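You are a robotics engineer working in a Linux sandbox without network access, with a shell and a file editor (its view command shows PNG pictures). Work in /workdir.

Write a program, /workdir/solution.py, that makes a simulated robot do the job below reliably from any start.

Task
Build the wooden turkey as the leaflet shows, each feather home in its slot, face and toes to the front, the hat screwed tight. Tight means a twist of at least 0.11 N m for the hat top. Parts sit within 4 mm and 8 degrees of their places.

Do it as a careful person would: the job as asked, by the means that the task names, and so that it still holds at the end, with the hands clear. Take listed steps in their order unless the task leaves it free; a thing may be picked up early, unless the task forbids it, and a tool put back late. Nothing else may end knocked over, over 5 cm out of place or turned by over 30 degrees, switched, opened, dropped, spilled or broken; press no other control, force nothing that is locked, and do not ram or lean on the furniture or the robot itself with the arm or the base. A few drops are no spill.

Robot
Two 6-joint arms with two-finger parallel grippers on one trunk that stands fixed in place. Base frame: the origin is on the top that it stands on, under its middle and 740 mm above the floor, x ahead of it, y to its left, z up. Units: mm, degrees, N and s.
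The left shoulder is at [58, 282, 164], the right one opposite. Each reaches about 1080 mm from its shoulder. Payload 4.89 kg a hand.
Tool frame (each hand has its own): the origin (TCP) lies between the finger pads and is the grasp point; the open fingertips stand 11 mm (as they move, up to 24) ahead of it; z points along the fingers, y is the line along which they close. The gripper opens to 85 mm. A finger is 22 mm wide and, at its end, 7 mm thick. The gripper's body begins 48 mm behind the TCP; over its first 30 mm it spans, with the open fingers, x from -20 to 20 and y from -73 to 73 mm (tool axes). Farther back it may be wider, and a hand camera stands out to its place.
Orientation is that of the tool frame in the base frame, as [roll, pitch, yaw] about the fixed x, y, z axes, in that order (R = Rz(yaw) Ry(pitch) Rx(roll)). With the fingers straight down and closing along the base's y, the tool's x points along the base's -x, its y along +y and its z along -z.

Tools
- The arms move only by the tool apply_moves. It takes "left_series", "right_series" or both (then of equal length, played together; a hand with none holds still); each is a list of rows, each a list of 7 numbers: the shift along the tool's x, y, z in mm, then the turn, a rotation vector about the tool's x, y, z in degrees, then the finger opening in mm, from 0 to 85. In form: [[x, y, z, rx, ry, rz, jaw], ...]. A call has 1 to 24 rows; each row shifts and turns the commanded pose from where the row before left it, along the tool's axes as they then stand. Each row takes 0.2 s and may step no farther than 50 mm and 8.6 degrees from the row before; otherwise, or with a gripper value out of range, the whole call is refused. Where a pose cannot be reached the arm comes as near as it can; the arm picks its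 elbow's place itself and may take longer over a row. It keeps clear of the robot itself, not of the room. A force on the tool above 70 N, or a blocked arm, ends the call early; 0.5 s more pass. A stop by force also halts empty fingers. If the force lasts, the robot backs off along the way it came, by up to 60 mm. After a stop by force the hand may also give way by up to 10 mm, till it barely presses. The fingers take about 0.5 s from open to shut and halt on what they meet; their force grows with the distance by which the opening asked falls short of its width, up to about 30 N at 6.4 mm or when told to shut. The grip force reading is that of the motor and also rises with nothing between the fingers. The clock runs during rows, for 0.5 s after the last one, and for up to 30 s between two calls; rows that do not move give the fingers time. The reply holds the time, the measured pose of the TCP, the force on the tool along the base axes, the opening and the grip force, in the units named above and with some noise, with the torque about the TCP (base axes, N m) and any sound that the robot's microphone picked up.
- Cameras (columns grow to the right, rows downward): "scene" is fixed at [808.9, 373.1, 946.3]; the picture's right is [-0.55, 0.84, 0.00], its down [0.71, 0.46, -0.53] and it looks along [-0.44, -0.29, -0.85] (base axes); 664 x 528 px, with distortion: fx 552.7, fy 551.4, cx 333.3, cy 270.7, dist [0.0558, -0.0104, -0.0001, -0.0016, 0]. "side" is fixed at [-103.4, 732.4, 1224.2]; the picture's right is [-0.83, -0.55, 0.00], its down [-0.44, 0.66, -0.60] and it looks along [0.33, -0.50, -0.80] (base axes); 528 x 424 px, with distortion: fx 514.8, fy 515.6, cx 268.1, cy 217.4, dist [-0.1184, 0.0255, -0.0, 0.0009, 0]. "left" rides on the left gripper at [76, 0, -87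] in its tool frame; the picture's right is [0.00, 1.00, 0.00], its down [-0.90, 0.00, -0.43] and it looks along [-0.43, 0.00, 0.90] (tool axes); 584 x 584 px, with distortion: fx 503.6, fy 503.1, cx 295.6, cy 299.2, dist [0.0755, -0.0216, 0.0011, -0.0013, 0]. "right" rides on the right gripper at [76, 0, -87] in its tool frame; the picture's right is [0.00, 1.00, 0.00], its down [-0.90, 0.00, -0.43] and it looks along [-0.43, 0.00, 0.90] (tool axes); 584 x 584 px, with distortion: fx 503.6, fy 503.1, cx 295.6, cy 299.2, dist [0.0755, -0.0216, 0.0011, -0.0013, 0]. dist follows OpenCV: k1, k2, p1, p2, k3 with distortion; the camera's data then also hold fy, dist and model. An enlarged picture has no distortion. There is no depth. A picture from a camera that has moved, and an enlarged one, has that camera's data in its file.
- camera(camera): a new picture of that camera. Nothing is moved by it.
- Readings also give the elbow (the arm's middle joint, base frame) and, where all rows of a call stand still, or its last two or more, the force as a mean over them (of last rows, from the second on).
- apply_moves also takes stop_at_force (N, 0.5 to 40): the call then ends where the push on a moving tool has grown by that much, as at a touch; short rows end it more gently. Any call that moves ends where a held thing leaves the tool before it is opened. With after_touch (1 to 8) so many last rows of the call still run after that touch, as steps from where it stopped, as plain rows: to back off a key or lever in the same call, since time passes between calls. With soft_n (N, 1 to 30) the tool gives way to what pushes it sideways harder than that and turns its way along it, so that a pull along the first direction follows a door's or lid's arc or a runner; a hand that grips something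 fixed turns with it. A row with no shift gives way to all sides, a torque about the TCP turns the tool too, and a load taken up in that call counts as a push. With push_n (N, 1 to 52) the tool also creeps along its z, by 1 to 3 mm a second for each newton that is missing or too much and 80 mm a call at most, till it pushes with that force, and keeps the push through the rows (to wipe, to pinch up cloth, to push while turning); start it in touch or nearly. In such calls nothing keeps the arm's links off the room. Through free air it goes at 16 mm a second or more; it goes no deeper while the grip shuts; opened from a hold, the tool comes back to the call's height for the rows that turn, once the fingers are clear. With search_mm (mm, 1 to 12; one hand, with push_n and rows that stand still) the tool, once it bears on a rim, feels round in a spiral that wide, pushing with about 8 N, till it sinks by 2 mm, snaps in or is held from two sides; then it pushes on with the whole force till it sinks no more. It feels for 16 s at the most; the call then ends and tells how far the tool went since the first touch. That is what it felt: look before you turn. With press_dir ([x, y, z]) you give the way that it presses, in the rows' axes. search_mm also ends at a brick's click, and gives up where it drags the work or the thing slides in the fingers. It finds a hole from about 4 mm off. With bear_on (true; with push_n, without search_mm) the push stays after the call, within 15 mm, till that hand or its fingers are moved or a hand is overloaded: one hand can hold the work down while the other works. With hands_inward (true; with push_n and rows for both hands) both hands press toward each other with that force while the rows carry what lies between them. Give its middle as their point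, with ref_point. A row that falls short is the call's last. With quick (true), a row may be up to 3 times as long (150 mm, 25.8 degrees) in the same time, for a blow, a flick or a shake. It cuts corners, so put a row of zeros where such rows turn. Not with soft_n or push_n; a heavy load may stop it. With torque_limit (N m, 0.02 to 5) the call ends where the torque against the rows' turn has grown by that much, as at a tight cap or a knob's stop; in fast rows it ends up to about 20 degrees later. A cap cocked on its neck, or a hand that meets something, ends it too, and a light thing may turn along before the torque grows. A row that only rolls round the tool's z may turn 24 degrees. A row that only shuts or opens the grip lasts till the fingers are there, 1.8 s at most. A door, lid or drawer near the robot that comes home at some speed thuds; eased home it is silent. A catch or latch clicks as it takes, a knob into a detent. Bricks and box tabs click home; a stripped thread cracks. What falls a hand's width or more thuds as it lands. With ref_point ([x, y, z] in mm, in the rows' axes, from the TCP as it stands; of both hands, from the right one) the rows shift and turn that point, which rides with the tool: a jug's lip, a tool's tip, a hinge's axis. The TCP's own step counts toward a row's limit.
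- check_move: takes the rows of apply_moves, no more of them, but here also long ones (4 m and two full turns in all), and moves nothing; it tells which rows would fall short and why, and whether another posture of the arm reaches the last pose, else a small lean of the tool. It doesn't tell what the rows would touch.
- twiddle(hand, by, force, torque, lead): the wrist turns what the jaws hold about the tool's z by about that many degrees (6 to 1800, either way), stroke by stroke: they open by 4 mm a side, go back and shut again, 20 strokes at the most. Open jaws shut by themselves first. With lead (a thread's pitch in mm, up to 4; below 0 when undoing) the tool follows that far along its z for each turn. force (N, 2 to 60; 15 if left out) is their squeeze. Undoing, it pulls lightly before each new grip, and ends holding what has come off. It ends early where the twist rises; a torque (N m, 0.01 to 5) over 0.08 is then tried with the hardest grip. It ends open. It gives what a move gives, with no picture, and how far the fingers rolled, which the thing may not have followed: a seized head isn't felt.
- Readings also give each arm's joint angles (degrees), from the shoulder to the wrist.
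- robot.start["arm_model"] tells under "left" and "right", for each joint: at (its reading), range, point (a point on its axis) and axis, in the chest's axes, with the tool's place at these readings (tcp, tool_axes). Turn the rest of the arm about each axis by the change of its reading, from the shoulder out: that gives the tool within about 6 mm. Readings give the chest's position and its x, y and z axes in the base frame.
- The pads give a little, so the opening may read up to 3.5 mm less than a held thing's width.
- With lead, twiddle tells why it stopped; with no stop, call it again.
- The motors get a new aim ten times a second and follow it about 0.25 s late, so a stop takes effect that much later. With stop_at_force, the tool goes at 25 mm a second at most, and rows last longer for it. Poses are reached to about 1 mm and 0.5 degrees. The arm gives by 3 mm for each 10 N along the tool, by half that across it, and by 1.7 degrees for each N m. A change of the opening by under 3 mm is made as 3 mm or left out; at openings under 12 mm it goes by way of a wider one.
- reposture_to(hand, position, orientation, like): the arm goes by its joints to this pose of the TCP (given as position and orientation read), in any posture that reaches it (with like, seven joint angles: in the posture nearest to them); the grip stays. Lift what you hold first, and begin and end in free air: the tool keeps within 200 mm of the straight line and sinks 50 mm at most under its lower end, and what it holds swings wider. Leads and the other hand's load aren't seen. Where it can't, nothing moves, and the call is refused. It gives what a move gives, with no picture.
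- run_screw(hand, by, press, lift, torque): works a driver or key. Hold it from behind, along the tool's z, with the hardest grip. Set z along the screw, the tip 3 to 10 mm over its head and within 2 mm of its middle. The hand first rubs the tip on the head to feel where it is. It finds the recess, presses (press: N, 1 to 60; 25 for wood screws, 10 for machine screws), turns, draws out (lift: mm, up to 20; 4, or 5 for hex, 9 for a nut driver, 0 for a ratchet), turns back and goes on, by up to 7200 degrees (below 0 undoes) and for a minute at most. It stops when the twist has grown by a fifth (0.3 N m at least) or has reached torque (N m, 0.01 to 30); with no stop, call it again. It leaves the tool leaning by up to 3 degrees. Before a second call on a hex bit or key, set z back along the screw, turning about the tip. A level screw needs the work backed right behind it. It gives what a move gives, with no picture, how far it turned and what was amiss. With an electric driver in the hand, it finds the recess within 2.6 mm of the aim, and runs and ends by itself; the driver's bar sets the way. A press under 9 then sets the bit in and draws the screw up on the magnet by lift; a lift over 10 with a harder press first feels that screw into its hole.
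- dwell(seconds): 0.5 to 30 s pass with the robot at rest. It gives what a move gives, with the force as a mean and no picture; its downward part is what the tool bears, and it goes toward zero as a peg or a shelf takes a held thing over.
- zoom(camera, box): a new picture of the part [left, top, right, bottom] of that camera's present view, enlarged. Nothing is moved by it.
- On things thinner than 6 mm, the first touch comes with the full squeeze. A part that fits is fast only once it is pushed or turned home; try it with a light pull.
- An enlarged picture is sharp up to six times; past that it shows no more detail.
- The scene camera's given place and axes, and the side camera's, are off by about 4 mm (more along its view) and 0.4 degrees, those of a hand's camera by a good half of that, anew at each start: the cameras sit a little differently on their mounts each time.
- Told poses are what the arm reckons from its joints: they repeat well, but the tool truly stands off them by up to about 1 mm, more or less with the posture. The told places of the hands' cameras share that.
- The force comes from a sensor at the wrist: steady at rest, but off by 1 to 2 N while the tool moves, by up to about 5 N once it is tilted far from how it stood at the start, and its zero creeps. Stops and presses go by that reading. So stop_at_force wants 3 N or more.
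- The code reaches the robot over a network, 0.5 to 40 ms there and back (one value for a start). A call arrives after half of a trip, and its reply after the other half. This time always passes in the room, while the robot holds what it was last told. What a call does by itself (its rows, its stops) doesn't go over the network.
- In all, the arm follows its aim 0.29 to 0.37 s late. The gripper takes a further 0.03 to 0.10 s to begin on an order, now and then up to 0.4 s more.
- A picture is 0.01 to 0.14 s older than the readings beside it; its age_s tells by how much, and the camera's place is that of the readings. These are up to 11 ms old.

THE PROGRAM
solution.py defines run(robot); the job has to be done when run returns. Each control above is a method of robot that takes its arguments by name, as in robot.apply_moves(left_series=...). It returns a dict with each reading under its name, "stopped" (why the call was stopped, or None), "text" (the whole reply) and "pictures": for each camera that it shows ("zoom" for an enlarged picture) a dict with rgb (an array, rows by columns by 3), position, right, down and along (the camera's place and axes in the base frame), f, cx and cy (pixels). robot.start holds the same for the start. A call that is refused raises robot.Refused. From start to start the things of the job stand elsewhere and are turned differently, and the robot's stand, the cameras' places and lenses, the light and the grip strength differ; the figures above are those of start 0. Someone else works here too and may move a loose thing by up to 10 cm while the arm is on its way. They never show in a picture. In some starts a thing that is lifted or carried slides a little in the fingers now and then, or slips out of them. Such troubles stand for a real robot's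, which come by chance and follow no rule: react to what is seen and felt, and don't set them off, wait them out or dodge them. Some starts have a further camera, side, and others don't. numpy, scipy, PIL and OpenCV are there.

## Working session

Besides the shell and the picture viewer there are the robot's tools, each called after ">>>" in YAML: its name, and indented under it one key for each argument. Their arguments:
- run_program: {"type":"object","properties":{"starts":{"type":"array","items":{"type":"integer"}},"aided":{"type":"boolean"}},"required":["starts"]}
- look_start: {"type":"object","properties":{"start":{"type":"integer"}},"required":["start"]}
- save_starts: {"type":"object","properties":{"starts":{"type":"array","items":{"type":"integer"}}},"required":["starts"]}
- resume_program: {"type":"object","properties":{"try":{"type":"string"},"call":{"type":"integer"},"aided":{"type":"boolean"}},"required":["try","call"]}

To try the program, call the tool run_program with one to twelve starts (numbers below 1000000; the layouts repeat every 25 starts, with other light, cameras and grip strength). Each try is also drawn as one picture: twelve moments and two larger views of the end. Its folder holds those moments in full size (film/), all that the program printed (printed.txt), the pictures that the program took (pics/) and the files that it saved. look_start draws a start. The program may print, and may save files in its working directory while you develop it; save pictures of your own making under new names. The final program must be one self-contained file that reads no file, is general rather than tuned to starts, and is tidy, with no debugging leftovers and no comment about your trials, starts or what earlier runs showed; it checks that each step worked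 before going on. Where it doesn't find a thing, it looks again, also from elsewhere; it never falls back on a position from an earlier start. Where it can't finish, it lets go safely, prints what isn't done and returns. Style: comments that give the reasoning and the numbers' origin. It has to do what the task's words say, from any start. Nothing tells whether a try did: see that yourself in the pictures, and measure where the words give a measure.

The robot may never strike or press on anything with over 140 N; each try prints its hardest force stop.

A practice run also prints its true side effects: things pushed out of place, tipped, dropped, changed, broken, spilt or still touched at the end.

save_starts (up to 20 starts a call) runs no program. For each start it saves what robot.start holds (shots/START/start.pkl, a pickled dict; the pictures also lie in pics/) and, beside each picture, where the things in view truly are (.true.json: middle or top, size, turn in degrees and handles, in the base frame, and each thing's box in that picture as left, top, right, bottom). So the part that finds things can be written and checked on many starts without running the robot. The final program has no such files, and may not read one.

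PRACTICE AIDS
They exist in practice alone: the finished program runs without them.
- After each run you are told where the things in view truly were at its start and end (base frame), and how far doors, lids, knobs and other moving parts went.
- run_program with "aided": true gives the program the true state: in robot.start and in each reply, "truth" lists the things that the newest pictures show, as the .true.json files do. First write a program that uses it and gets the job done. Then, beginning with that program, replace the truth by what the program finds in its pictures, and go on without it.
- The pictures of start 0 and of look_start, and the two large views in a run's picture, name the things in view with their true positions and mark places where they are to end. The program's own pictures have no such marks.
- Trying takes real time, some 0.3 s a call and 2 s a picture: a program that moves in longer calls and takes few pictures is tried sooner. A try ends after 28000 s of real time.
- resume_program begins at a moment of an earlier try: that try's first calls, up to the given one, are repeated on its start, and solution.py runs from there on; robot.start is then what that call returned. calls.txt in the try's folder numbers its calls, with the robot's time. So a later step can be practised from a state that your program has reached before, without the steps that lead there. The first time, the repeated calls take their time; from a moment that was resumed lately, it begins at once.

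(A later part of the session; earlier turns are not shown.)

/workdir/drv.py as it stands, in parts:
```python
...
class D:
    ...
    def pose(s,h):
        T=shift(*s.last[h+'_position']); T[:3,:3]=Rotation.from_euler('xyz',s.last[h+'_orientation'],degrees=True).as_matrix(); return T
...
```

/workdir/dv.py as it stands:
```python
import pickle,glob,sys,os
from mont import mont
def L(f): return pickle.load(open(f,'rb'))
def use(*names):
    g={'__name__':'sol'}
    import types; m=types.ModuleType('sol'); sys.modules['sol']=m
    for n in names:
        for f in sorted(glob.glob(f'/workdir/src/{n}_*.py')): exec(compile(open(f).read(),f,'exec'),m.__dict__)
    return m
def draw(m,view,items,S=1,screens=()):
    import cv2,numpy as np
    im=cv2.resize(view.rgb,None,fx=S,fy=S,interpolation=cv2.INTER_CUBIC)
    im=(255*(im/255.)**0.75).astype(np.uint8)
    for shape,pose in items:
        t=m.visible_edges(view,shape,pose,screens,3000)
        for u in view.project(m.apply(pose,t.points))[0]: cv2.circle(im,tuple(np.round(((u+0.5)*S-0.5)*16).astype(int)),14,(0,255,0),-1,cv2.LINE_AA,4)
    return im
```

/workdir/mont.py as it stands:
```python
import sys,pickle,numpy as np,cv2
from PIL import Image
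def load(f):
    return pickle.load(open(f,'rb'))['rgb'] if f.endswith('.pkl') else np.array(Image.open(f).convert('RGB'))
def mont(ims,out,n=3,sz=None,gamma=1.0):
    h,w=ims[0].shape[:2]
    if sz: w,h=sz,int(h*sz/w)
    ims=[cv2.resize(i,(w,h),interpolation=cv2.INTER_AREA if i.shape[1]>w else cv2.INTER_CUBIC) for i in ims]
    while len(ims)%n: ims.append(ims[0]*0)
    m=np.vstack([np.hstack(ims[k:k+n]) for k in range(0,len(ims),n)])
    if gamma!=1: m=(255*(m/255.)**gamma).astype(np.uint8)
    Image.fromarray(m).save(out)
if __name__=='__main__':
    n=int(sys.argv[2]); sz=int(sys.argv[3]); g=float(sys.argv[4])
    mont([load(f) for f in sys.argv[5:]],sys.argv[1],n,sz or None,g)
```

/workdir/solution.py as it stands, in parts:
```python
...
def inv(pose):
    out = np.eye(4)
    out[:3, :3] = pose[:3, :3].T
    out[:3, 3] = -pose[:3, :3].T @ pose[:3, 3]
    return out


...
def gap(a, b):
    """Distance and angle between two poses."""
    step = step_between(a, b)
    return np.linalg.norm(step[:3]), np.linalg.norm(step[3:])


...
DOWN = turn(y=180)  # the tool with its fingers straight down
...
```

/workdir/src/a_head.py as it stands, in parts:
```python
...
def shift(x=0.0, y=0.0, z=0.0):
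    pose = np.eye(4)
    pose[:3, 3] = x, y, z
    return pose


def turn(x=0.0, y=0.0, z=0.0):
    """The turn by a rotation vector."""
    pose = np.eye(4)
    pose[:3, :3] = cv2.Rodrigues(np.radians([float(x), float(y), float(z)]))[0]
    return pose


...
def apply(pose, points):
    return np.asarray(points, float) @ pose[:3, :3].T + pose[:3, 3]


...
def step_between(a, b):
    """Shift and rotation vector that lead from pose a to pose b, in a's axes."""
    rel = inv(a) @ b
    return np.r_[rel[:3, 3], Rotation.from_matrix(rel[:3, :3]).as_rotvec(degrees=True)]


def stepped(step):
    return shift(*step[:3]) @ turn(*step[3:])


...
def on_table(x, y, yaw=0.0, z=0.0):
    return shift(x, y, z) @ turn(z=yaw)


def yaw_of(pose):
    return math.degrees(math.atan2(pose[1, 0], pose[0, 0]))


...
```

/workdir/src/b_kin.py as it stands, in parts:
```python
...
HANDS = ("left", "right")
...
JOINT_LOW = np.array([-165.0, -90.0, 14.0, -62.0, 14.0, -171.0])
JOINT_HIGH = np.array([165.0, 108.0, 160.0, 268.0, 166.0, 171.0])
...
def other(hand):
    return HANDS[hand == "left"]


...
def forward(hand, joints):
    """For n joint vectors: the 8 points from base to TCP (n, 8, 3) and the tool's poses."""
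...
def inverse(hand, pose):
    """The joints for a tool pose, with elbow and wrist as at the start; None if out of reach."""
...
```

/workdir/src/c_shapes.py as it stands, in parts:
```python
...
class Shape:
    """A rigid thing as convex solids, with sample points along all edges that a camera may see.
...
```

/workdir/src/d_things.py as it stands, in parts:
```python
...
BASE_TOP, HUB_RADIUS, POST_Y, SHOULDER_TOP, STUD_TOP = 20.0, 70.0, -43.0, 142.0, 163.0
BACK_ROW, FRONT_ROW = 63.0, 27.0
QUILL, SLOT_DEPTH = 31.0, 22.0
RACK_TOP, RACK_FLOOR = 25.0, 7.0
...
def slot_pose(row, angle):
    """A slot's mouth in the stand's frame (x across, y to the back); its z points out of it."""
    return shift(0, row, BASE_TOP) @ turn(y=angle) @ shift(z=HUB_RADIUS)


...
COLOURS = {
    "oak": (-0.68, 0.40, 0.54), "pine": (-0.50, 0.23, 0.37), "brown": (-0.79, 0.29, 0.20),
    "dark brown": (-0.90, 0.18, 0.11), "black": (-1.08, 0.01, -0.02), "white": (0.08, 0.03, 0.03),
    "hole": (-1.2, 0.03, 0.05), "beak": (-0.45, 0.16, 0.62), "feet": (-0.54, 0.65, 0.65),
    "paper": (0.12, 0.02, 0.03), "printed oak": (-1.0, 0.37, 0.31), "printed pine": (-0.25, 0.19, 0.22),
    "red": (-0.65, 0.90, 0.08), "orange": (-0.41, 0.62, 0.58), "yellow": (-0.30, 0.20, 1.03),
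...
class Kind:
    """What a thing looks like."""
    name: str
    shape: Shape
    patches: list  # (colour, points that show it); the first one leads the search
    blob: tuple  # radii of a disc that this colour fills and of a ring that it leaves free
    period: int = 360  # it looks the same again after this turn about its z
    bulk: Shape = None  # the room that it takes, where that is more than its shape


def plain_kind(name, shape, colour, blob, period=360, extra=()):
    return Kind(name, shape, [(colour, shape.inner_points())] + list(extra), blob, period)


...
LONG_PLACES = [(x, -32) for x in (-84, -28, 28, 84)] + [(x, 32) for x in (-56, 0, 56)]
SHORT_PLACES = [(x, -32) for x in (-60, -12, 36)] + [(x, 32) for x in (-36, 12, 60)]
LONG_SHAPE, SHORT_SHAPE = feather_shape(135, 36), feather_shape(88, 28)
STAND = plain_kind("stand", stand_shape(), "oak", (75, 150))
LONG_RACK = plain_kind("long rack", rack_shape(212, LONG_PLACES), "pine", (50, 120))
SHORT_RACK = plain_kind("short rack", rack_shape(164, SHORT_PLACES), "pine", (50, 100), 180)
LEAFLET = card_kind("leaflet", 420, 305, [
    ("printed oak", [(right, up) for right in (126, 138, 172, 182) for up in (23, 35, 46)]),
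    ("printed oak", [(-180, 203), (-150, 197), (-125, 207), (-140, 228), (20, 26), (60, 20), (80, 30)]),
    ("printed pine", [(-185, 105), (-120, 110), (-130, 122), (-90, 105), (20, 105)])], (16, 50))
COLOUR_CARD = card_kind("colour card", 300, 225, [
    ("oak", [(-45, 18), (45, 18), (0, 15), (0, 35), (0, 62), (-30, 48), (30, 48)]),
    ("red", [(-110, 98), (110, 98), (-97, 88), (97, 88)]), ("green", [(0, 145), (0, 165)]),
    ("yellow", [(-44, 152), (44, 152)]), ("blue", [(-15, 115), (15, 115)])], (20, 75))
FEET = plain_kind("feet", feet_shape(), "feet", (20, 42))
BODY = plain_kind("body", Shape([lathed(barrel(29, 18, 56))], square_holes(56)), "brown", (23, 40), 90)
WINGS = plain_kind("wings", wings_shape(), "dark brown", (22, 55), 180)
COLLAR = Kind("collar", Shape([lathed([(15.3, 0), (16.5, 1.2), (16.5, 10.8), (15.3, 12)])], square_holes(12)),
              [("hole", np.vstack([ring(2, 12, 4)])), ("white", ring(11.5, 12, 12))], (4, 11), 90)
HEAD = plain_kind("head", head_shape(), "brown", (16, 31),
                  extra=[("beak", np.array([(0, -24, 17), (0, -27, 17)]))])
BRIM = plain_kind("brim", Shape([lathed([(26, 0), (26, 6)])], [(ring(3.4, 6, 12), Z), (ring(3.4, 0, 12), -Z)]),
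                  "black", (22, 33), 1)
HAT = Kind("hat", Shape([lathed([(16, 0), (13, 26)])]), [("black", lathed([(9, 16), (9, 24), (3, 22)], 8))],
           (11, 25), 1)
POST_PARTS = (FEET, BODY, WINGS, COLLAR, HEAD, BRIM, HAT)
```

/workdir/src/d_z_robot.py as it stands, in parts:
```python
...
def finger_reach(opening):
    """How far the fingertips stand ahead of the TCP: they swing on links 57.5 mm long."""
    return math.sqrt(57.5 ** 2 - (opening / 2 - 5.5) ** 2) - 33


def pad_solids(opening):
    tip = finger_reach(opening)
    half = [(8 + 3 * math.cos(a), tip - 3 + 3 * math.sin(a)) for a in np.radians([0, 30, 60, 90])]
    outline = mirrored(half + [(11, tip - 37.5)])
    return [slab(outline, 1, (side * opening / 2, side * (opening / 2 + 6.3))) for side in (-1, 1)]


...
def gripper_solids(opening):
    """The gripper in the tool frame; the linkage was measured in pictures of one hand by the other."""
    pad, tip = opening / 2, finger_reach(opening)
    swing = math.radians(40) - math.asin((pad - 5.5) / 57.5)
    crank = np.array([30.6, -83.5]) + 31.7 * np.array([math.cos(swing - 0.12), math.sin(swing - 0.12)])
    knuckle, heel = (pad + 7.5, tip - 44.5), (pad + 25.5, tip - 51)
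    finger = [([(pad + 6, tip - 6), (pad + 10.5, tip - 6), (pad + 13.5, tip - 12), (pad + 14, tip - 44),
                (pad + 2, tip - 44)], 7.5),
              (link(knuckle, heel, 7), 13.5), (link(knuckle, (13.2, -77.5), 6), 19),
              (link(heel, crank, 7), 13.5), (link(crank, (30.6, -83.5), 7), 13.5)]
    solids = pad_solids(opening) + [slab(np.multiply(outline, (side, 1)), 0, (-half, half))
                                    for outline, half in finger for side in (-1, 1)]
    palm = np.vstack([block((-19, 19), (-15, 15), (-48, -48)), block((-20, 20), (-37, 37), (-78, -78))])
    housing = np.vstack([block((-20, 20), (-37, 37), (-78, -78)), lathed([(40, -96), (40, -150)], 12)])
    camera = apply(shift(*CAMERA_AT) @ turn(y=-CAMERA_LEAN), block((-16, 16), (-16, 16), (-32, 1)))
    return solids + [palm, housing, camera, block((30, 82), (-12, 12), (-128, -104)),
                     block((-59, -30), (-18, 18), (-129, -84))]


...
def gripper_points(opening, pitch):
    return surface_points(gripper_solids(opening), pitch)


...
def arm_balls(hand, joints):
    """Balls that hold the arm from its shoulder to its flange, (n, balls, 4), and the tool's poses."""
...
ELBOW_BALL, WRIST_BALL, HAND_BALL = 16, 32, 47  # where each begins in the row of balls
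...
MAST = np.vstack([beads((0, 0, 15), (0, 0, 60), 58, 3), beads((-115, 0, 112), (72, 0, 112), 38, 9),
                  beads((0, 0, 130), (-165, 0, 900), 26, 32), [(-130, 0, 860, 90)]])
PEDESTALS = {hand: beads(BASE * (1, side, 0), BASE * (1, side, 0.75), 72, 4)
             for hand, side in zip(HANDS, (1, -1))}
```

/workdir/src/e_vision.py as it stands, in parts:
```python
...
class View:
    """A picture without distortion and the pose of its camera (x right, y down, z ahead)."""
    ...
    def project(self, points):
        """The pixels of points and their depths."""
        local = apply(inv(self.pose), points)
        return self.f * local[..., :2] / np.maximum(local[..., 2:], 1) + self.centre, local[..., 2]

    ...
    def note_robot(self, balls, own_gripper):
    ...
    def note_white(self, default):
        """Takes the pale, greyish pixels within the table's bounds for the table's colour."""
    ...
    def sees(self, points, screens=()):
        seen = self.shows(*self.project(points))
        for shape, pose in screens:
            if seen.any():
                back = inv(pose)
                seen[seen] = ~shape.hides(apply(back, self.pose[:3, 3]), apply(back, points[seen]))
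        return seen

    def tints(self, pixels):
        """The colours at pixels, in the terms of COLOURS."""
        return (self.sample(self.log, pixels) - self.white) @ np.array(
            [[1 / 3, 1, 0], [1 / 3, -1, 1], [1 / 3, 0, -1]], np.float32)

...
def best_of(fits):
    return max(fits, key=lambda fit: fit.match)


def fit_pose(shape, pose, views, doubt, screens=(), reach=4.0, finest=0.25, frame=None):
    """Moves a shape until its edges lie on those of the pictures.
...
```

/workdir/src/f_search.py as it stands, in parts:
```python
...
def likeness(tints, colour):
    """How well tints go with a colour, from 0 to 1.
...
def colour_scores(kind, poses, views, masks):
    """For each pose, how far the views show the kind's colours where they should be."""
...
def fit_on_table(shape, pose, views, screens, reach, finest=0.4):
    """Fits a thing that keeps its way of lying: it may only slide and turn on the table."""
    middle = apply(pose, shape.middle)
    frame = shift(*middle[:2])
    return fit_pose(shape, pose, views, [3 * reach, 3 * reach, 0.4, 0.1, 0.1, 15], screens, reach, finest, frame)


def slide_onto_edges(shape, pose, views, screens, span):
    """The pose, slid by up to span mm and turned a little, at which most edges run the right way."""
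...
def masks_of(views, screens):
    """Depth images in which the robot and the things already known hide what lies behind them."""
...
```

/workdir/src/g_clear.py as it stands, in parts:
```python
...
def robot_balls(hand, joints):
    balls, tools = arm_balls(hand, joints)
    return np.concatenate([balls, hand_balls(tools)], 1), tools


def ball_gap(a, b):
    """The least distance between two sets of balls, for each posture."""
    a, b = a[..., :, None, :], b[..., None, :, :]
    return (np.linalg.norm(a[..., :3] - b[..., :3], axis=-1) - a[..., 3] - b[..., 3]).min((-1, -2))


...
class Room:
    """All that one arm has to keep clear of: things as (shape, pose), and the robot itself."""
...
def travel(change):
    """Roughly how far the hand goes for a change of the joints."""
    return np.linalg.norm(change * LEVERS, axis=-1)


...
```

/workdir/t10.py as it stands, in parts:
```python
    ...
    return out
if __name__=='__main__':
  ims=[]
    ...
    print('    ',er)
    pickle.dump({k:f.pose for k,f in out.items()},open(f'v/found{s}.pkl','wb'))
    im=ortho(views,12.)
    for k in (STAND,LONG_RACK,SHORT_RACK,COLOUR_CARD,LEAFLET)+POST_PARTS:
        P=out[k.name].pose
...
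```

```bash
cd /workdir && sed -i 's/(link(knuckle, heel, 7), 13.5)/(link(knuckle, heel, 6.2), 13.5)/; s/(link(heel, crank, 7), 13.5)/(link(heel, crank, 6.2), 13.5)/' src/d_z_robot.py && cat > src/h_rig.py <<'EOF'


# ---------------------------------------------------------------- the robot

ROW_SHIFT, ROW_TURN = 46.0, 8.2  # a little under what one row may step
TOUCH = 5.0  # N; above the force reading's error in motion, and too little to shift the stand
OPEN = 85


class Setback(Exception):
    """A step went wrong; the job may still be done by looking again and trying anew."""


class Arm:
    def __init__(self, hand, reply):
        self.hand = hand
        self.read(reply)
        self.aim = self.pose  # the commanded pose, from which the next rows start
        self.jaw = OPEN  # the commanded opening
        self.lens = np.eye(4)  # from the camera's told pose to its true one
        self.camera = None  # a picture's pose in the tool frame, and its f, cx and cy
        self.load = None

    def read(self, reply):
        self.pose = shift(*reply[f"{self.hand}_position"])
        self.pose[:3, :3] = Rotation.from_euler("xyz", reply[f"{self.hand}_orientation"], degrees=True).as_matrix()
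        self.joints = np.delete(reply[f"{self.hand}_joint angles"], 2)
        self.width = reply[f"{self.hand}_grip_width"]
        self.force = np.array(reply[f"{self.hand}_contact_force"])

    @property
    def opening(self):
        return int(np.clip(round(self.width), 0, OPEN))


def straight(a, b, row_shift=ROW_SHIFT, row_turn=ROW_TURN):
    """The poses of the rows on the straight way from a to b."""
    step = step_between(a, b)
    count = math.ceil(max(np.linalg.norm(step[:3]) / row_shift, np.linalg.norm(step[3:]) / row_turn, 1))
    return [a @ stepped(step * (row + 1) / count) for row in range(count)]


def by_joints(hand, a, b):
    """The poses of the rows that turn all joints evenly from posture a to posture b."""
    fine = forward(hand, np.linspace(a, b, 200))[1]
    moves = np.linalg.norm(np.diff(fine[:, :3, 3], axis=0), axis=1) / ROW_SHIFT
    turns = np.degrees(np.diff(fine[:, :3, :3], axis=0).reshape(-1, 9))
    done = np.r_[0, np.cumsum(np.maximum(moves, np.linalg.norm(turns, axis=1) / math.sqrt(2) / ROW_TURN) + 1e-6)]
    shares = np.interp(np.linspace(0, done[-1], math.ceil(done[-1]) + 1), done, np.linspace(0, 1, 200))
    return list(forward(hand, a + np.outer(shares[1:], b - a))[1])


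class Rig:
    """The robot's controls, in terms of poses and views."""

    def __init__(self, robot):
        self.robot = robot
        self.arms = {hand: Arm(hand, robot.start) for hand in HANDS}
        self.whites = {hand: np.log(np.full(3, 170.0)) for hand in HANDS}

    def call(self, control, **arguments):
        try:
            reply = getattr(self.robot, control)(**arguments)
        except self.robot.Refused as refusal:
            raise Setback(f"{control} was refused: {refusal}") from None
        if "left_position" in reply:
            for arm in self.arms.values():
                arm.read(reply)
        return reply

    def follow(self, arm, poses, **options):
        """Moves through the poses, one row each. Returns why it stopped early, or None."""
        rows = [[*map(float, step_between(a, b)), float(arm.jaw)] for a, b in zip([arm.aim, *poses], poses)]
        for first in range(0, len(rows), 24):
            reply = self.call("apply_moves", **{f"{arm.hand}_series": rows[first:first + 24]}, **options)
            if reply["stopped"]:
                arm.aim = arm.pose
                return reply["stopped"]
        arm.aim = poses[-1]
        return None

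    def move(self, arm, poses):
        """Moves through free air, and makes sure that the hand got there."""
        stopped = self.follow(arm, [*poses, poses[-1]])
        distance, angle = gap(arm.aim, arm.pose)
        # Poses are reached to about 1 mm; what is more was left over from a touch or a push.
        if distance > 1.2 or angle > 0.8:
            arm.aim = arm.pose
        if stopped or distance > 15 or angle > 5:
            raise Setback(f"the {arm.hand} arm did not get through: {stopped or 'it fell short'}")

    def glide(self, arm, pose, row_shift=20.0):
        self.move(arm, straight(arm.aim, pose, row_shift, 5.0))

    def feel(self, arm, pose, force=TOUCH):
        """Goes straight toward a pose till it touches something. Returns how far short it ended."""
        self.follow(arm, straight(arm.aim, pose, 5.0, 2.0), stop_at_force=force)
        return gap(arm.pose, pose)[0]

    def set_jaw(self, arm, opening):
        arm.jaw = int(np.clip(opening, 0, OPEN))
        self.follow(arm, [arm.aim])

    def calibrate(self, arm):
        """Finds where the hand's camera truly sits, from the outline of the open finger pads."""
        picture = self.call("camera", camera=arm.hand)["pictures"][arm.hand]
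        view = View(picture)
        arm.camera = inv(arm.pose) @ view.pose, view.f, view.centre
        close = self.look(arm, apply(arm.pose, np.vstack(pad_solids(OPEN))), masked=False)
        pads = fit_pose(Shape(pad_solids(arm.width), pitch=1.0), arm.pose, [view, close],
                        [2, 2, 2, 0.1, 0.1, 0.1], reach=3, finest=0.15)
        if pads.match > 0.25:
            arm.lens = inv(view.pose) @ arm.pose @ inv(pads.pose) @ view.pose

    def look(self, arm, points=None, masked=True):
        """A view from the hand: the whole picture, or an enlarged one that holds the points."""
        if points is None:
            view = View(self.call("camera", camera=arm.hand)["pictures"][arm.hand])
        else:
            mount, f, centre = arm.camera
            local = apply(inv(arm.pose @ mount), points)
            pixels = f * local[:, :2] / np.maximum(local[:, 2:], 20) + centre
            # A sixth of the picture is as sharp as it gets.
            size = int(np.clip(np.ptp(pixels, axis=0).max() + 24, 98, 2 * centre.min() - 30))
            corner = np.clip((pixels.min(0) + pixels.max(0) - size) / 2, 0, 2 * centre.min() - 30 - size).astype(int)
            box = [*map(int, corner), *map(int, corner + size)]
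            view = View(self.call("zoom", camera=arm.hand, box=box)["pictures"]["zoom"])
        view.pose = view.pose @ arm.lens
        if masked:
            idle = self.arms[other(arm.hand)]
            balls = [MAST, *PEDESTALS.values(), robot_balls(idle.hand, idle.joints)[0][0],
                     arm_balls(arm.hand, arm.joints)[0][0, :WRIST_BALL + 5]]
            view.note_robot(np.vstack(balls), [apply(arm.pose, solid) for solid in gripper_solids(arm.opening)[:12]])
        if points is None:
            view.note_white(self.whites[arm.hand])
            self.whites[arm.hand] = view.white
        else:
            view.white = self.whites[arm.hand]
        return view
EOF
python3 - <<'EOF'
import pickle,glob
p=pickle.load(open(sorted(glob.glob('/workdir/runs/011*/*.pkl'))[0],'rb'))
print({k:(v if k not in('rgb','reading','tool','truth') else getattr(v,'shape',None)) for k,v in p.items()})
s=pickle.load(open('/workdir/shots/0/start.pkl','rb'))
print(s.keys()); print({k:(v if k!='rgb' else v.shape) for k,v in s['pictures']['left'].items()})
EOF
cat runs/011*/calls.txt | head -30 | cut -c1-150; ls runs/011*/pics | head -5; cat runs/011*/printed.txt | head -20 | cut -c1-220
```

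```text
{'position': array([252.7,  99.7, 485.1]), 'right': array([-1.1e-03,  1.0e+00, -8.0e-04]), 'down': array([0.902 , 0.0013, 0.4317]), 'along': array([ 4.317e-01, -4.000e-04, -9.020e-01]), 'f': 600.5, 'cx': 292.1, 'cy': 251.6, 'age_s': 0.028, 'rgb': (584, 584, 3), 'cam': 'left', 'reading': None, 'tool': None, 'truth': None}
dict_keys(['stopped', 'text', 'time', 'left_position', 'left_orientation', 'left_contact_force', 'left_torque', 'left_grip_width', 'left_gripper_force', 'left_joint angles', 'left_elbow', 'right_position', 'right_orientation', 'right_contact_force', 'right_torque', 'right_grip_width', 'right_gripper_force', 'right_joint angles', 'right_elbow', 'chest position', 'chest axes', 'pictures', 'arm_model'])
{'position': array([478.3, 279. , 417.8]), 'right': array([-3.2e-03,  1.0e+00, -1.0e-04]), 'down': array([0.9023, 0.003 , 0.4309]), 'along': array([ 0.4309,  0.0014, -0.9023]), 'f': 503.6, 'cx': 295.6, 'cy': 299.2, 'fy': 503.1, 'dist': array([ 0.0755, -0.0216,  0.0011, -0.0013,  0.    ]), 'model': 'radial', 'age_s': 0.053, 'rgb': (584, 584, 3)}
1 1.7 s apply_moves
2 3.8 s apply_moves
3 5.9 s apply_moves
4 5.9 s zoom
5 9.5 s apply_moves
6 9.5 s zoom
7 11.2 s apply_moves
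8 12.3 s apply_moves
9 14.0 s apply_moves
10 16.1 s apply_moves
11 17.8 s apply_moves
12 17.8 s zoom
13 19.3 s apply_moves
14 19.4 s zoom
15 20.7 s apply_moves
16 22.0 s apply_moves
17 23.3 s apply_moves
18 24.6 s apply_moves
19 25.7 s apply_moves
20 25.7 s zoom
21 28.0 s apply_moves
22 30.3 s apply_moves
23 32.6 s apply_moves
24 32.6 s zoom
25 34.1 s apply_moves
26 35.6 s apply_moves
27 35.6 s camera
28 37.4 s apply_moves
29 39.2 s apply_moves
30 39.3 s zoom
000_left.json
000_left.png
000_right.json
000_right.png
000_scene.json
calib left [0.48 1.37 0.4  0.15 0.02 0.05] 0.57
feather [-0.09  0.3  -0.33  0.06  0.37 -0.68] 0.6801528375337149
at 11.2 [ 0.23  0.22  0.27  0.06 -0.27 -0.08] F [-0.01  0.5  -0.7 ] T [ 0.08 -0.01  0.  ] 29.4 None []
grip left 12.3 [273.5, 224.9, 136.4] [179.9, -0.6, 91.4] F [0.3, 0.2, 1.0] T [0.01, 0.03, 0.0] w 8.0 
gripped 12.3 [ 0.66 -0.67  0.27 -0.04  0.23 -0.08] F [ 0.2   0.31 -1.  ] T [0.03 0.01 0.  ] 8.0 None []
held [ 0.77  0.38  0.12  0.02  0.29 -0.19] 0.82 stand [ 0.85  0.33 -2.75 -0.19  0.19 -0.08] 0.81 tip [-1.22  0.46 14.48  0.42  0.09 -0.11]
held [ 0.48  0.66  0.23  0.08  0.45 -0.21] 0.84 stand [-0.19  0.03 -0.05  0.02  0.02 -0.01] 0.81 tip [-0.45 -0.46  3.62 -0.05  0.23 -0.11]
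pre 19.3 [-0.1  -0.36 -3.63  0.05  0.23  0.11] F [ 0.1 -0.  -0.4] T [0. 0. 0.] 8.0 None []
in 20.7 [-0.18 -0.14  1.47  0.05  0.33  0.11] F [ 0.2  0.1 -0.5] T [ 0.01 -0.01 -0.01] 8.0 None []
in 22.0 [-0.06 -0.22  6.47  0.05  0.33  0.11] F [ 0.4  0.4 -0.6] T [ 0.05 -0.05 -0.02] 8.0 None []
in 23.3 [ 0.26 -0.09 11.27  0.05  0.23  0.11] F [ 0.   0.3 -0.6] T [ 0.06 -0.01  0.  ] 8.0 None []
in 24.6 [ 0.18 -0.17 16.47  0.05  0.23  0.11] F [ 0.2 -0.  -0.6] T [-0.   -0.03  0.  ] 8.0 None []
in 25.7 [ 0.09  0.14 19.27  0.05  0.33  0.11] F [ 0.5 -0.  -0.8] T [-0.01 -0.05 -0.01] 8.0 stopped in row 3 (left hand): the force on the tool changed by as much as was asked; the commanded pose now lies on the row's lin
push8 28.0 [-0.21  0.34 19.37  0.15  0.33  0.11] F [ 0.91 -0.44 -5.9 ] T [ 0.07  0.02 -0.02] 8.0 None []
push15 30.3 [-0.01  0.34 19.37 -0.05  0.23  0.11] F [  1.    -0.45 -13.1 ] T [ 0.09  0.09 -0.01] 8.0 None []
push25 32.6 [-0.61  0.54 19.47 -0.05  0.13  0.11] F [  1.36  -1.19 -24.9 ] T [0.11 0.13 0.01] 8.0 None []
stand [ 0.12 -0.41  0.08 -0.02 -0.02 -0.02] 0.7017803602905307
grip left 34.1 [254.0, 19.1, 197.3] [-179.7, 0.0, 90.0] F [0.0, 0.1, 0.6] T [-0.03, 0.0, 0.01] w 30.1 
open 34.1 [-0.71  0.54 19.47  0.05  0.23  0.11] F [ 0.1 -0.  -0.6] T [-0.   -0.03 -0.01] 30.1 None []
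feather [ 0.63  0.96 -0.41  0.08 -0.06 -0.32] 0.6703685430443312
```

```bash
cd /workdir && cat > src/i_scene.py <<'EOF'


# ---------------------------------------------------------------- where things are

FOUND = 0.2  # a search's least score, edges times colours
SURE = 0.33  # from this score on, no second look is needed
IN_PLACE = 0.42  # the least share of its edges that a thing shows in a close view
NUDGE = 130.0  # someone may move a thing by 100 mm


@dataclass(eq=False)
class Thing:
    kind: Kind
    local: np.ndarray = None  # its pose in its carrier's frame; None while it is lost
    carrier: object = None  # a rack, the stand or an arm; None stands for the table
    built: bool = False  # it sits in its place in the turkey

    @property
    def pose(self):
        return self.local if self.carrier is None else self.carrier.pose @ self.local

    @property
    def base(self):
        """The thing on the table that it moves with."""
        return self.carrier.base if isinstance(self.carrier, Thing) else self

    @property
    def middle(self):
        return apply(self.pose, self.kind.shape.middle)

    @property
    def corners(self):
        return apply(self.pose, np.vstack(self.kind.shape.corners))

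    def put(self, pose, carrier=None):
        self.carrier = carrier
        self.local = pose if carrier is None else inv(carrier.pose) @ pose


class Scene:
    """The things on the table, as last seen."""

    def __init__(self):
        self.stand, self.cards = Thing(STAND), [Thing(COLOUR_CARD), Thing(LEAFLET)]
        self.racks = [Thing(LONG_RACK), Thing(SHORT_RACK)]
        self.parts = {kind: Thing(kind) for kind in (FEET, BODY, WINGS, HEAD, BRIM, HAT, COLLAR)}
        self.feathers = [Thing(kind, shift(*place, RACK_FLOOR), rack) for rack in self.racks
                         for kind, place in zip(FAN[rack.kind], RACK_PLACES[rack.kind])]
        # Large things come first: once found, they keep their colours from being taken for small ones.
        self.loose = [self.stand, *self.racks, *self.cards, *self.parts.values()]
        self.votes = {}  # for each feather, how much it has looked like each colour
        self.region = TABLE

    def known(self, but=()):
        return [thing for thing in self.loose + self.feathers if thing.base.local is not None and thing not in but]

    def obstacles(self, but=()):
        return [(thing.kind.bulk or thing.kind.shape, thing.pose) for thing in self.known(but)]

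    def screens(self, but=()):
        return [(thing.kind.shape, thing.pose) for thing in self.known(but)]

    def riders(self, thing):
        return [rider for rider in self.loose + self.feathers if rider.carrier is thing]

    def whole(self, thing):
        """The shape of a thing with all that it carries."""
        solids = [apply(rider.local, solid) for rider in self.riders(thing) for solid in rider.kind.shape.corners]
        return Shape(thing.kind.shape.corners + solids, thing.kind.shape.marks, 4.0) if solids else thing.kind.shape

    def search(self, thing, views, region, rests=(np.eye(4),), most=4):
        region = np.clip(region, *self.region)
        screens = self.obstacles([thing, *self.riders(thing)])
        return search(thing.kind, self.whole(thing), views, screens, region, rests, most)

    def refit(self, thing, views):
        """Fits a thing on the table at about its last place."""
        shape, screens = thing.kind.shape, self.screens([thing])
        pose = settled(shape, thing.pose)
        fit = fit_on_table(shape, pose, views, screens, 3.0)
        if fit.match < 0.6:
            pose = slide_onto_edges(shape, pose, views, screens, 12.0)
            fit = best_of([fit, fit_on_table(shape, pose, views, screens, 3.0)])
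        return fit

    def follow(self, thing, views):
        """Updates a thing on the table, also if it has been moved. Tells whether the views show it."""
        fit = self.refit(thing, views)
        if self.score(thing, fit, views) < SURE:
            moved = self.search(thing, views, thing.middle[:2] + [[-NUDGE], [NUDGE]], [rest_of(thing.pose)])
            if moved.match > max(FOUND, 1.2 * self.score(thing, fit, views)):
                thing.put(moved.pose)
                fit = self.refit(thing, views)
        seen = self.score(thing, fit, views) > FOUND
        if seen:
            thing.put(fit.pose)
        return seen

    def score(self, thing, fit, views):
        masks = masks_of(views, self.screens([thing]))
        return fit.match * fit.count / (fit.count + 15) * colour_scores(thing.kind, fit.pose[None], views, masks)[0]

    def share_seen(self, thing, view):
        return view.sees(apply(thing.pose, thing.kind.patches[0][1]), self.screens([thing])).mean()

    def sort_feathers(self, rack, views):
        """Shares out the colours that a rack holds among its feathers, by how these have looked."""
        feathers = self.riders(rack)
        kinds = [feather.kind for feather in feathers]
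        for feather in feathers:
            points = apply(feather.pose, feather.kind.patches[0][1])
            votes = self.votes.setdefault(feather, dict.fromkeys(COLOURS, 0.0))
            for view in views:
                pixels, depths = view.project(points)
                weight = view.sees(points, self.screens([feather])) * view.f / depths
                for colour in votes:
                    votes[colour] += likeness(view.tints(pixels), colour) @ weight
        table = np.array([[self.votes[feather][kind.colour] for kind in kinds] for feather in feathers])
        for row, column in zip(*linear_sum_assignment(table / (table.sum(1, keepdims=True) + 1), maximize=True)):
            feathers[row].kind = kinds[column]


def rest_of(pose):
    """How a thing lies, without its place on the table."""
    return shift(-pose[0, 3], -pose[1, 3]) @ pose


def settled(shape, pose):
    """The pose without the little lean and lift that a fit leaves."""
    if pose[2, 2] > 0.999:
        pose = on_table(*pose[:2, 3], yaw_of(pose))
    return shift(z=-apply(pose, np.vstack(shape.corners))[:, 2].min()) @ pose
EOF
cat > src/j_plan.py <<'EOF'


# ---------------------------------------------------------------- choosing grips

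HOVER = 100.0  # from this far above its grip, a thing is in the middle of the hand's picture
STAND_OFF = 50.0  # from this far, the camera sees a seat past the thing that is to go there


@dataclass(eq=False)
class Grip:
    tool: np.ndarray  # the tool's pose in the thing's frame
    width: float
    past: float  # how far the fingertips reach past the point that is gripped
    cost: float


def grips_at(point, width, past, yaws, tilts, cost=0.0):
    """Grips from above, turned by yaws and then tilted about the line along which the fingers close."""
    return [Grip(shift(*point) @ turn(z=yaw) @ turn(y=tilt) @ DOWN @ shift(z=past - finger_reach(width)),
                 width, past, cost + (tilt / 30) ** 2) for yaw in yaws for tilt in tilts]


def grips_of(kind):
    tilts, all_round = (0, -15, 15, -30, 30), range(0, 360, 30)
    if kind in FEATHERS:
        top = kind.shape.high[2]
        # With the short grip, the gripper's knuckles stay above the row of feathers behind.
        return (grips_at((0, 0, top - 14), 8, 14, (0, 180), tilts)
                + grips_at((0, 0, top - 8), 8, 8, (0, 180), tilts, 0.5))
    return {
        # Heel and inner toes give three points of contact; the sides give only two.
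        FEET: grips_at((0, -12, 6), 55.5, 5, (0, 180), tilts) + grips_at((0, -29, 6), 57.5, 5, (90, 270), tilts, 0.5),
        BODY: grips_at((0, 0, 28), 58, 10, all_round, tilts),
        WINGS: grips_at((0, 0, 44), 28, 7, (0, 180), tilts) + grips_at((0, 0, 38), 78, 10, (90, 270), tilts, 2.0),
        COLLAR: grips_at((0, 0, 8), 33, 7, all_round, tilts),
        HEAD: grips_at((0, 0, 18), 42, 8, (65, 90, 115, 245, 270, 295), tilts),
        BRIM: grips_at((0, 0, 4), 52, 3.5, all_round, tilts[:3]),
        HAT: grips_at((0, 0, 12), 31, 9, all_round, tilts[:1])}[kind]


def above_table(grip, pose):
    """The grip, drawn back as far as the table asks; None if too little of it is left."""
    tool = pose @ grip.tool
    back = max(0.0, 0.8 - apply(tool, np.vstack(pad_solids(grip.width)))[:, 2].min()) / max(-tool[2, 2], 0.01)
    if back > grip.past or abs(tool[2, 1]) > 0.3 or tool[2, 2] > -0.3:
        return None
    return Grip(grip.tool @ shift(z=-back), grip.width, grip.past - back, grip.cost)


@dataclass(eq=False)
class Seat:
    """A place for a thing, which goes in by sinking along the z of pose."""
    carrier: Thing
    pose: np.ndarray  # of the thing when it is home, in the carrier's frame
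    entry: float  # how far out of home it first meets the seat
    spare: float  # how far out of home it may be let go

    def turned(self, yaw):
        return Seat(self.carrier, self.pose @ turn(z=yaw), self.entry, self.spare)

    def at(self, height):
        return self.carrier.pose @ self.pose @ shift(z=height)


@dataclass(eq=False)
class Plan:
    arm: Arm
    thing: Thing
    grip: Grip
    seat: Seat
    cost: float
    opening: int = OPEN  # on the way to the grip


def postures_for(hand, poses):
    postures = [inverse(hand, pose) for pose in poses]
    return None if any(posture is None for posture in postures) else np.array(postures)


def strain(postures):
    """A cost for postures near the joints' ends, where a small correction may not be possible."""
    return np.sum(np.maximum(0, 1 - np.minimum(postures - JOINT_LOW, JOINT_HIGH - postures).min(0) / 12) ** 2) * 4


def way_to_grip(tool):
    return [shift(z=height) @ tool for height in np.linspace(0, HOVER, 11)]


def way_to_seat(seat, in_hand, lowest):
    """The tool's poses, from the stand-off down to where the thing is lowest out of its home."""
    top = seat.entry + STAND_OFF
    return [seat.at(height) @ inv(in_hand) for height in np.linspace(top, lowest, 2 + int((top - lowest) / 10))]


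class Planner:
    """Finds out which arm can take a thing to a seat, and how."""

    def __init__(self, scene):
        self.scene = scene
        self.parked = {}
        for hand in HANDS:
            free = Room(hand, scene.obstacles()).slack(PARKED, gripper_points(OPEN, 12)) > 10
            self.parked[hand] = robot_balls(hand, np.array(PARKED)[free])[0]

    def slack(self, room, poses, opening):
        """The least slack along the poses, with the other arm parked where it hinders least."""
        postures = postures_for(room.hand, poses)
        if postures is None:
            return -np.inf
        slack = room.slack(postures, gripper_points(opening, 5)).min()
        if slack < AT_WORK:
            return slack
        balls = robot_balls(room.hand, postures[[0, -1]])[0].reshape(-1, 4)
        return min(slack, ball_gap(balls, self.parked[other(room.hand)]).max(initial=-1) - SELF_MARGIN)

    def opening_for(self, hand, thing, grip):
        """The opening with which the fingers get to the grip, and their slack; None if none does."""
        poses = way_to_grip(thing.pose @ grip.tool)
        room = Room(hand, self.scene.obstacles())
        for extra in (20, 12, 7):
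            opening = min(round(grip.width + extra), OPEN)
            if self.slack(room, poses, opening) >= AT_WORK:
                return opening, self.slack(Room(hand, self.scene.obstacles([thing])), poses, opening)
        return None

    def release_height(self, hand, thing, in_hand, width, seat):
        """How near home the gripper can bring the thing, and its slack there; None if not near enough."""
        room, opening = Room(hand, self.scene.obstacles([thing])), min(round(width + LET_GO), OPEN)
        for height in np.linspace(0, seat.spare, 1 + math.ceil(seat.spare / 2.5)):
            poses = way_to_seat(seat, in_hand, height)
            if all(self.slack(room, poses[-1:], jaw) >= AT_WORK for jaw in (opening, round(width))):
                slack = self.slack(room, poses, opening)
                if slack >= AT_WORK:
                    return height, slack
        return None

    def best(self, arms, things, seats, grips=None):
        """The cheapest plan that takes one of the things to one of the seats, or None."""
        plans = []
        for thing in things:
            for grip in filter(None, (above_table(grip, thing.pose) for grip in grips or grips_of(thing.kind))):
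                for arm in arms:
                    pick = postures_for(arm.hand, way_to_grip(thing.pose @ grip.tool)[::10])
                    for seat in seats if pick is not None else ():
                        place = postures_for(arm.hand, [seat.at(height) @ grip.tool
                                                        for height in (seat.spare, seat.entry + STAND_OFF)])
                        if place is not None:
                            way = travel(pick[1] - arm.joints) + travel(place[1] - pick[1])
                            cost = grip.cost + strain(pick) + strain(place) + way / 2000
                            plans.append(Plan(arm, thing, grip, seat, cost))
        best, openings = None, {}
        for plan in sorted(plans, key=lambda plan: plan.cost):
            if best and plan.cost >= best.cost:
                break
            key = plan.arm, plan.grip
            if key not in openings:
                openings[key] = self.opening_for(plan.arm.hand, plan.thing, plan.grip)
            release = openings[key] and self.release_height(plan.arm.hand, plan.thing, inv(plan.grip.tool),
                                                            plan.grip.width, plan.seat)
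            if release:
                plan.opening = openings[key][0]
                plan.cost += min(release[0] / 20, 1) + 2 / openings[key][1] + 1 / release[1]
                best = plan if best is None or plan.cost < best.cost else best
        return best


LET_GO = 8  # by this much the fingers open to let go of a thing in its seat


def turkey(scene):
    """The leaflet's steps in their order: each part's kind with its seats, which are alike."""
    steps = []
    for rack, row, spare in ((LONG_RACK, BACK_ROW, 0.0), (SHORT_RACK, FRONT_ROW, 12.0)):
        kinds = FAN[rack]
        angles = 18 * (np.arange(len(kinds)) - (len(kinds) - 1) / 2)
        # From the outside in, so that the camera has room on the inner side.
        for index in np.argsort(-abs(angles), kind="stable"):
            home = slot_pose(row, angles[index]) @ shift(z=-SLOT_DEPTH)
            steps.append((kinds[index], Seat(scene.stand, home, SLOT_DEPTH, spare)))
    height = BASE_TOP
    for kind, hole, rise in ((FEET, 0, 10), (BODY, 0, 56), (WINGS, 40, 8), (COLLAR, 0, 12), (HEAD, 0, 36),
                             (BRIM, 0, 6), (HAT, 0, 0)):
        # A part may slide the rest of its way once the post is 14 mm up its hole.
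        spare = 0.0 if kind is HAT else 8.0 if kind is BRIM else SHOULDER_TOP - 14 - height
        steps.append((kind, Seat(scene.stand, shift(0, POST_Y, height - hole), STUD_TOP - height, spare)))
        height += rise
    return [(kind, [seat.turned(yaw) for yaw in range(0, 360, max(kind.period, 30))]) for kind, seat in steps]
EOF
python3 - <<'EOF'
p='/workdir/src/d_things.py'; s=open(p).read()
s=s.replace('''    bulk: Shape = None  # the room that it takes, where that is more than its shape
''','''    bulk: Shape = None  # the room that it takes, where that is more than its shape

    @property
    def colour(self):
        return self.patches[0][0]
''')
s=s.replace('''POST_PARTS = (FEET, BODY, WINGS, COLLAR, HEAD, BRIM, HAT)
''','''RACK_PLACES = {LONG_RACK: LONG_PLACES, SHORT_RACK: SHORT_PLACES}


def fan(size, shape, colours):
    kinds = {colour: plain_kind(f"{size} {colour} feather", shape, colour, (11, 42), 180) for colour in colours}
    return [kinds[colour] for colour in colours]


# Each rack's feathers from one end of their row to the other, as the colour card shows them.
FAN = {LONG_RACK: fan("long", LONG_SHAPE, ("red", "orange", "yellow", "green", "yellow", "orange", "red")),
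       SHORT_RACK: fan("short", SHORT_SHAPE, ("purple", "cream", "blue", "blue", "cream", "purple"))}
FEATHERS = FAN[LONG_RACK] + FAN[SHORT_RACK]
''')
open(p,'w').write(s)
EOF
sed -i 's/+POST_PARTS/+(FEET,BODY,WINGS,COLLAR,HEAD,BRIM,HAT)/' t10.py
cat > t13.py <<'EOF'
from dv import *
m=use(*'abcdefghij'); globals().update({k:v for k,v in vars(m).items() if not k.startswith('__')})
np.set_printoptions(precision=1,suppress=True,linewidth=160)
import time
def scene_of(s):
    F=L(f'v/found{s}.pkl'); sc=Scene()
    for t in sc.loose: t.put(settled(t.kind.shape,F[t.kind.name]) if t not in sc.cards else F[t.kind.name])
    return sc
if __name__=='__main__':
  st=L('shots/0/start.pkl')
  for s in sys.argv[1:]:
    sc=scene_of(s); arms=[Arm(h,st) for h in HANDS]; t0=time.time(); out=[]
    for a in arms: a.joints=PARKED[0]
    for kind,seats in turkey(sc):
        things=[t for t in sc.known() if t.kind is kind and not t.built]
        pl=Planner(sc); p=pl.best(arms,things,seats)
        if p is None:
            can=[a.hand[0] for a in arms if any(g and pl.opening_for(a.hand,things[0],g) for g in (above_table(g,things[0].pose) for g in grips_of(kind)))]
            out.append('!!'+kind.name.replace(' feather','').replace(' ','_')+':'+''.join(can)); t=things[0]; seat=seats[0]
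        else:
            r=pl.release_height(p.arm.hand,p.thing,inv(p.grip.tool),p.grip.width,p.seat)[0]
            out.append(f"{p.arm.hand[0]}{p.grip.cost:.1f}"+(f"/{r:.0f}" if r else '')); t=p.thing; seat=p.seat
            p.arm.joints=inverse(p.arm.hand,seat.at(seat.entry+50)@p.grip.tool)
        t.put(seat.at(0),sc.stand); t.built=True
    print(s,round(time.time()-t0),' '.join(out),flush=True)
EOF
(python3 t13.py 0 1 2 3 4 5 > v/o1.txt 2>&1 & python3 t13.py 6 7 8 9 10 11 12 > v/o2.txt 2>&1; wait); cat v/o1.txt v/o2.txt
```

```text
Still running in the background as job /tmp/bash_jobs.1000/e2d6c407b1b2 (pid 2758).
```

```bash
cd /workdir; cat v/o1.txt v/o2.txt; cat /tmp/bash_jobs.1000/e2d6c407b1b2/rc; ps aux | grep t13 | head -5; ls src
```

```text
0 84 l0.2 l0.0 r0.2 r0.2 r0.2 l0.0 r0.0 r0.5/12 l0.5/12 l0.5/12 l0.5/12 l0.5/12 l0.5/12 r0.0/76 l1.0 r0.2/7 r0.0 l0.0 l0.2 r0.0
1 148 !!long_red:lr l0.0 r1.0 r0.0 r0.0 r0.2 r0.0 !!short_purple:lr r0.5/12 l0.5/12 l0.5/12 l0.5/12 l0.5/12 l0.0/76 l1.0 r0.2/7 l0.0 l0.2/2 r0.0 l0.0
2 129 r0.0 r0.2 r0.0 r0.0 r0.0 r0.0 r0.0 r0.5/12 r0.5/12 l0.5/12 r0.5/12 r0.5/12 r0.5/12 l0.0/76 l1.0 r0.2/7 r0.0 l0.0 l0.0 r0.0
3 137 !!long_red:lr l0.0 r0.0 r0.0 r0.0 r0.0 r0.8 r0.5/12 l0.5/12 l0.5/12 l0.5/12 l0.5/12 l0.5/12 !!feet:lr l0.0/51 l2.0/30 r0.0/2 l0.0 r0.2 r0.0
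4 129 r0.0 l0.2 r0.0 l0.0 r0.0 r0.0 r0.0 l0.5/12 !!short_purple:lr l0.5/12 l0.5/12 l0.5/12 l0.5/12 l0.0/76 r1.0 r0.2/7 l0.0/2 r0.2 r0.0 l0.0
6 191 !!long_red: !!long_red: !!long_orange: !!long_orange: !!long_yellow: !!long_yellow: !!long_green: !!short_purple: !!short_purple: !!short_cream: !!short_cream: !!short_blue: !!short_blue: !!feet: !!body: !!wings: !!collar: !!head: !!brim: !!hat:
7 151 l0.2 r1.0 l0.2 r0.2 l0.2 l0.2 r0.0 l0.5/12 r0.5/12 l0.5/12 r0.5/12 r0.5/12 l0.5/12 l0.0/76 r1.0 r0.2/7 l0.2/2 l0.0 r0.2 !!hat:
8 121 r0.0 r0.2 l0.0 r0.0 l0.0 l0.0 l0.0 l0.5/12 !!short_purple:lr l0.5/12 r0.5/12 l0.5/12 l0.5/12 l0.0/76 l0.0/51 l0.2/7 r0.2 r0.0 l0.0 r0.0
9 143 l0.2 l0.0 r0.0 r0.2 r0.0 r0.2 r0.0 r0.5/12 l0.5/12 l0.5/12 l0.5/12 l0.5/12 l0.5/12 l0.0/76 l0.0/51 r0.2/7 r0.2 l0.0 l0.2 l0.0
agent     2791  0.0  0.0   4320  2664 ?        S    23:30   0:00 grep t13
a_head.py
b_kin.py
c_shapes.py
d_things.py
d_z_robot.py
e_vision.py
f_search.py
g_clear.py
h_rig.py
i_scene.py
j_plan.pycat: /tmp/bash_jobs.1000/e2d6c407b1b2/rc: No such file or directory
```

```bash
cd /workdir && pkill -f t13.py; sleep 1; python3 -m cProfile -s tottime t13.py 0 2>&1 | head -22 | cut -c1-150; python3 - <<'EOF'
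import sys; sys.path.insert(0,'/workdir')
from t13 import *
for s in (1,3,4,6,8):
    sc=scene_of(s); print(s,' '.join(f"{t.kind.name.replace(' ','_')}({t.pose[0,3]:.0f},{t.pose[1,3]:.0f},{yaw_of(t.pose):.0f})" for t in sc.loose[:6]))
EOF
```

```text
0 77 l0.2 l0.0 r0.2 r0.2 r0.2 l0.0 r0.0 r0.5/12 l0.5/12 l0.5/12 l0.5/12 l0.5/12 l0.5/12 r0.0/76 l1.0 r0.2/7 r0.0 l0.0 l0.2 r0.0
         17391117 function calls (17316158 primitive calls) in 77.843 seconds

   Ordered by: internal time

   ncalls  tottime  percall  cumtime  percall filename:lineno(function)
  1174866   33.333    0.000   33.333    0.000 {method 'reduce' of 'numpy.ufunc' objects}
     6148   17.541    0.003   64.754    0.011 g_clear.py:41(slack)
   308582    3.381    0.000    3.381    0.000 {method 'nonzero' of 'numpy.ndarray' objects}
    32873    3.207    0.000    7.740    0.000 g_clear.py:20(ball_gap)
   349406    2.120    0.000    2.181    0.000 a_head.py:40(apply)
   334358    1.973    0.000    1.973    0.000 _methods.py:98(_clip)
   380873    1.812    0.000    8.004    0.000 _linalg.py:2623(norm)
    14590    1.252    0.000    3.638    0.000 c_shapes.py:55(distance)
       35    0.941    0.027    0.941    0.027 {method 'argsort' of 'numpy.ndarray' objects}
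    20617    0.675    0.000    0.690    0.000 a_head.py:44(placed)
    49926    0.556    0.000    0.729    0.000 b_kin.py:24(turns_about)
    26280    0.532    0.000    1.433    0.000 b_kin.py:48(inverse)
    58252    0.532    0.000    1.288    0.000 d_z_robot.py:59(beads)
    64921    0.523    0.000    0.759    0.000 function_base.py:26(linspace)
     8321    0.430    0.000    1.689    0.000 b_kin.py:28(forward)
   333621    0.382    0.000   25.220    0.000 fromnumeric.py:69(_wrapreduction)
1 stand(501,81,-170) long_rack(357,314,-87) short_rack(365,-165,74) colour_card(545,395,2) leaflet(490,-275,-8) feet(234,-19,-148)
3 stand(191,19,-90) long_rack(307,254,-88) short_rack(294,-187,91) colour_card(428,376,-10) leaflet(412,-224,5) feet(-2,149,-5)
4 stand(228,-117,-168) long_rack(299,133,-104) short_rack(283,-334,97) colour_card(547,187,-3) leaflet(503,-441,8) feet(501,-29,-106)
6 stand(367,-0,96) long_rack(372,246,-95) short_rack(298,-235,106) colour_card(550,288,-5) leaflet(95,626,-82) feet(153,21,-120)
8 stand(232,-34,-170) long_rack(398,231,-115) short_rack(310,-310,118) colour_card(535,283,4) leaflet(520,-240,-4) feet(155,-227,171)
```

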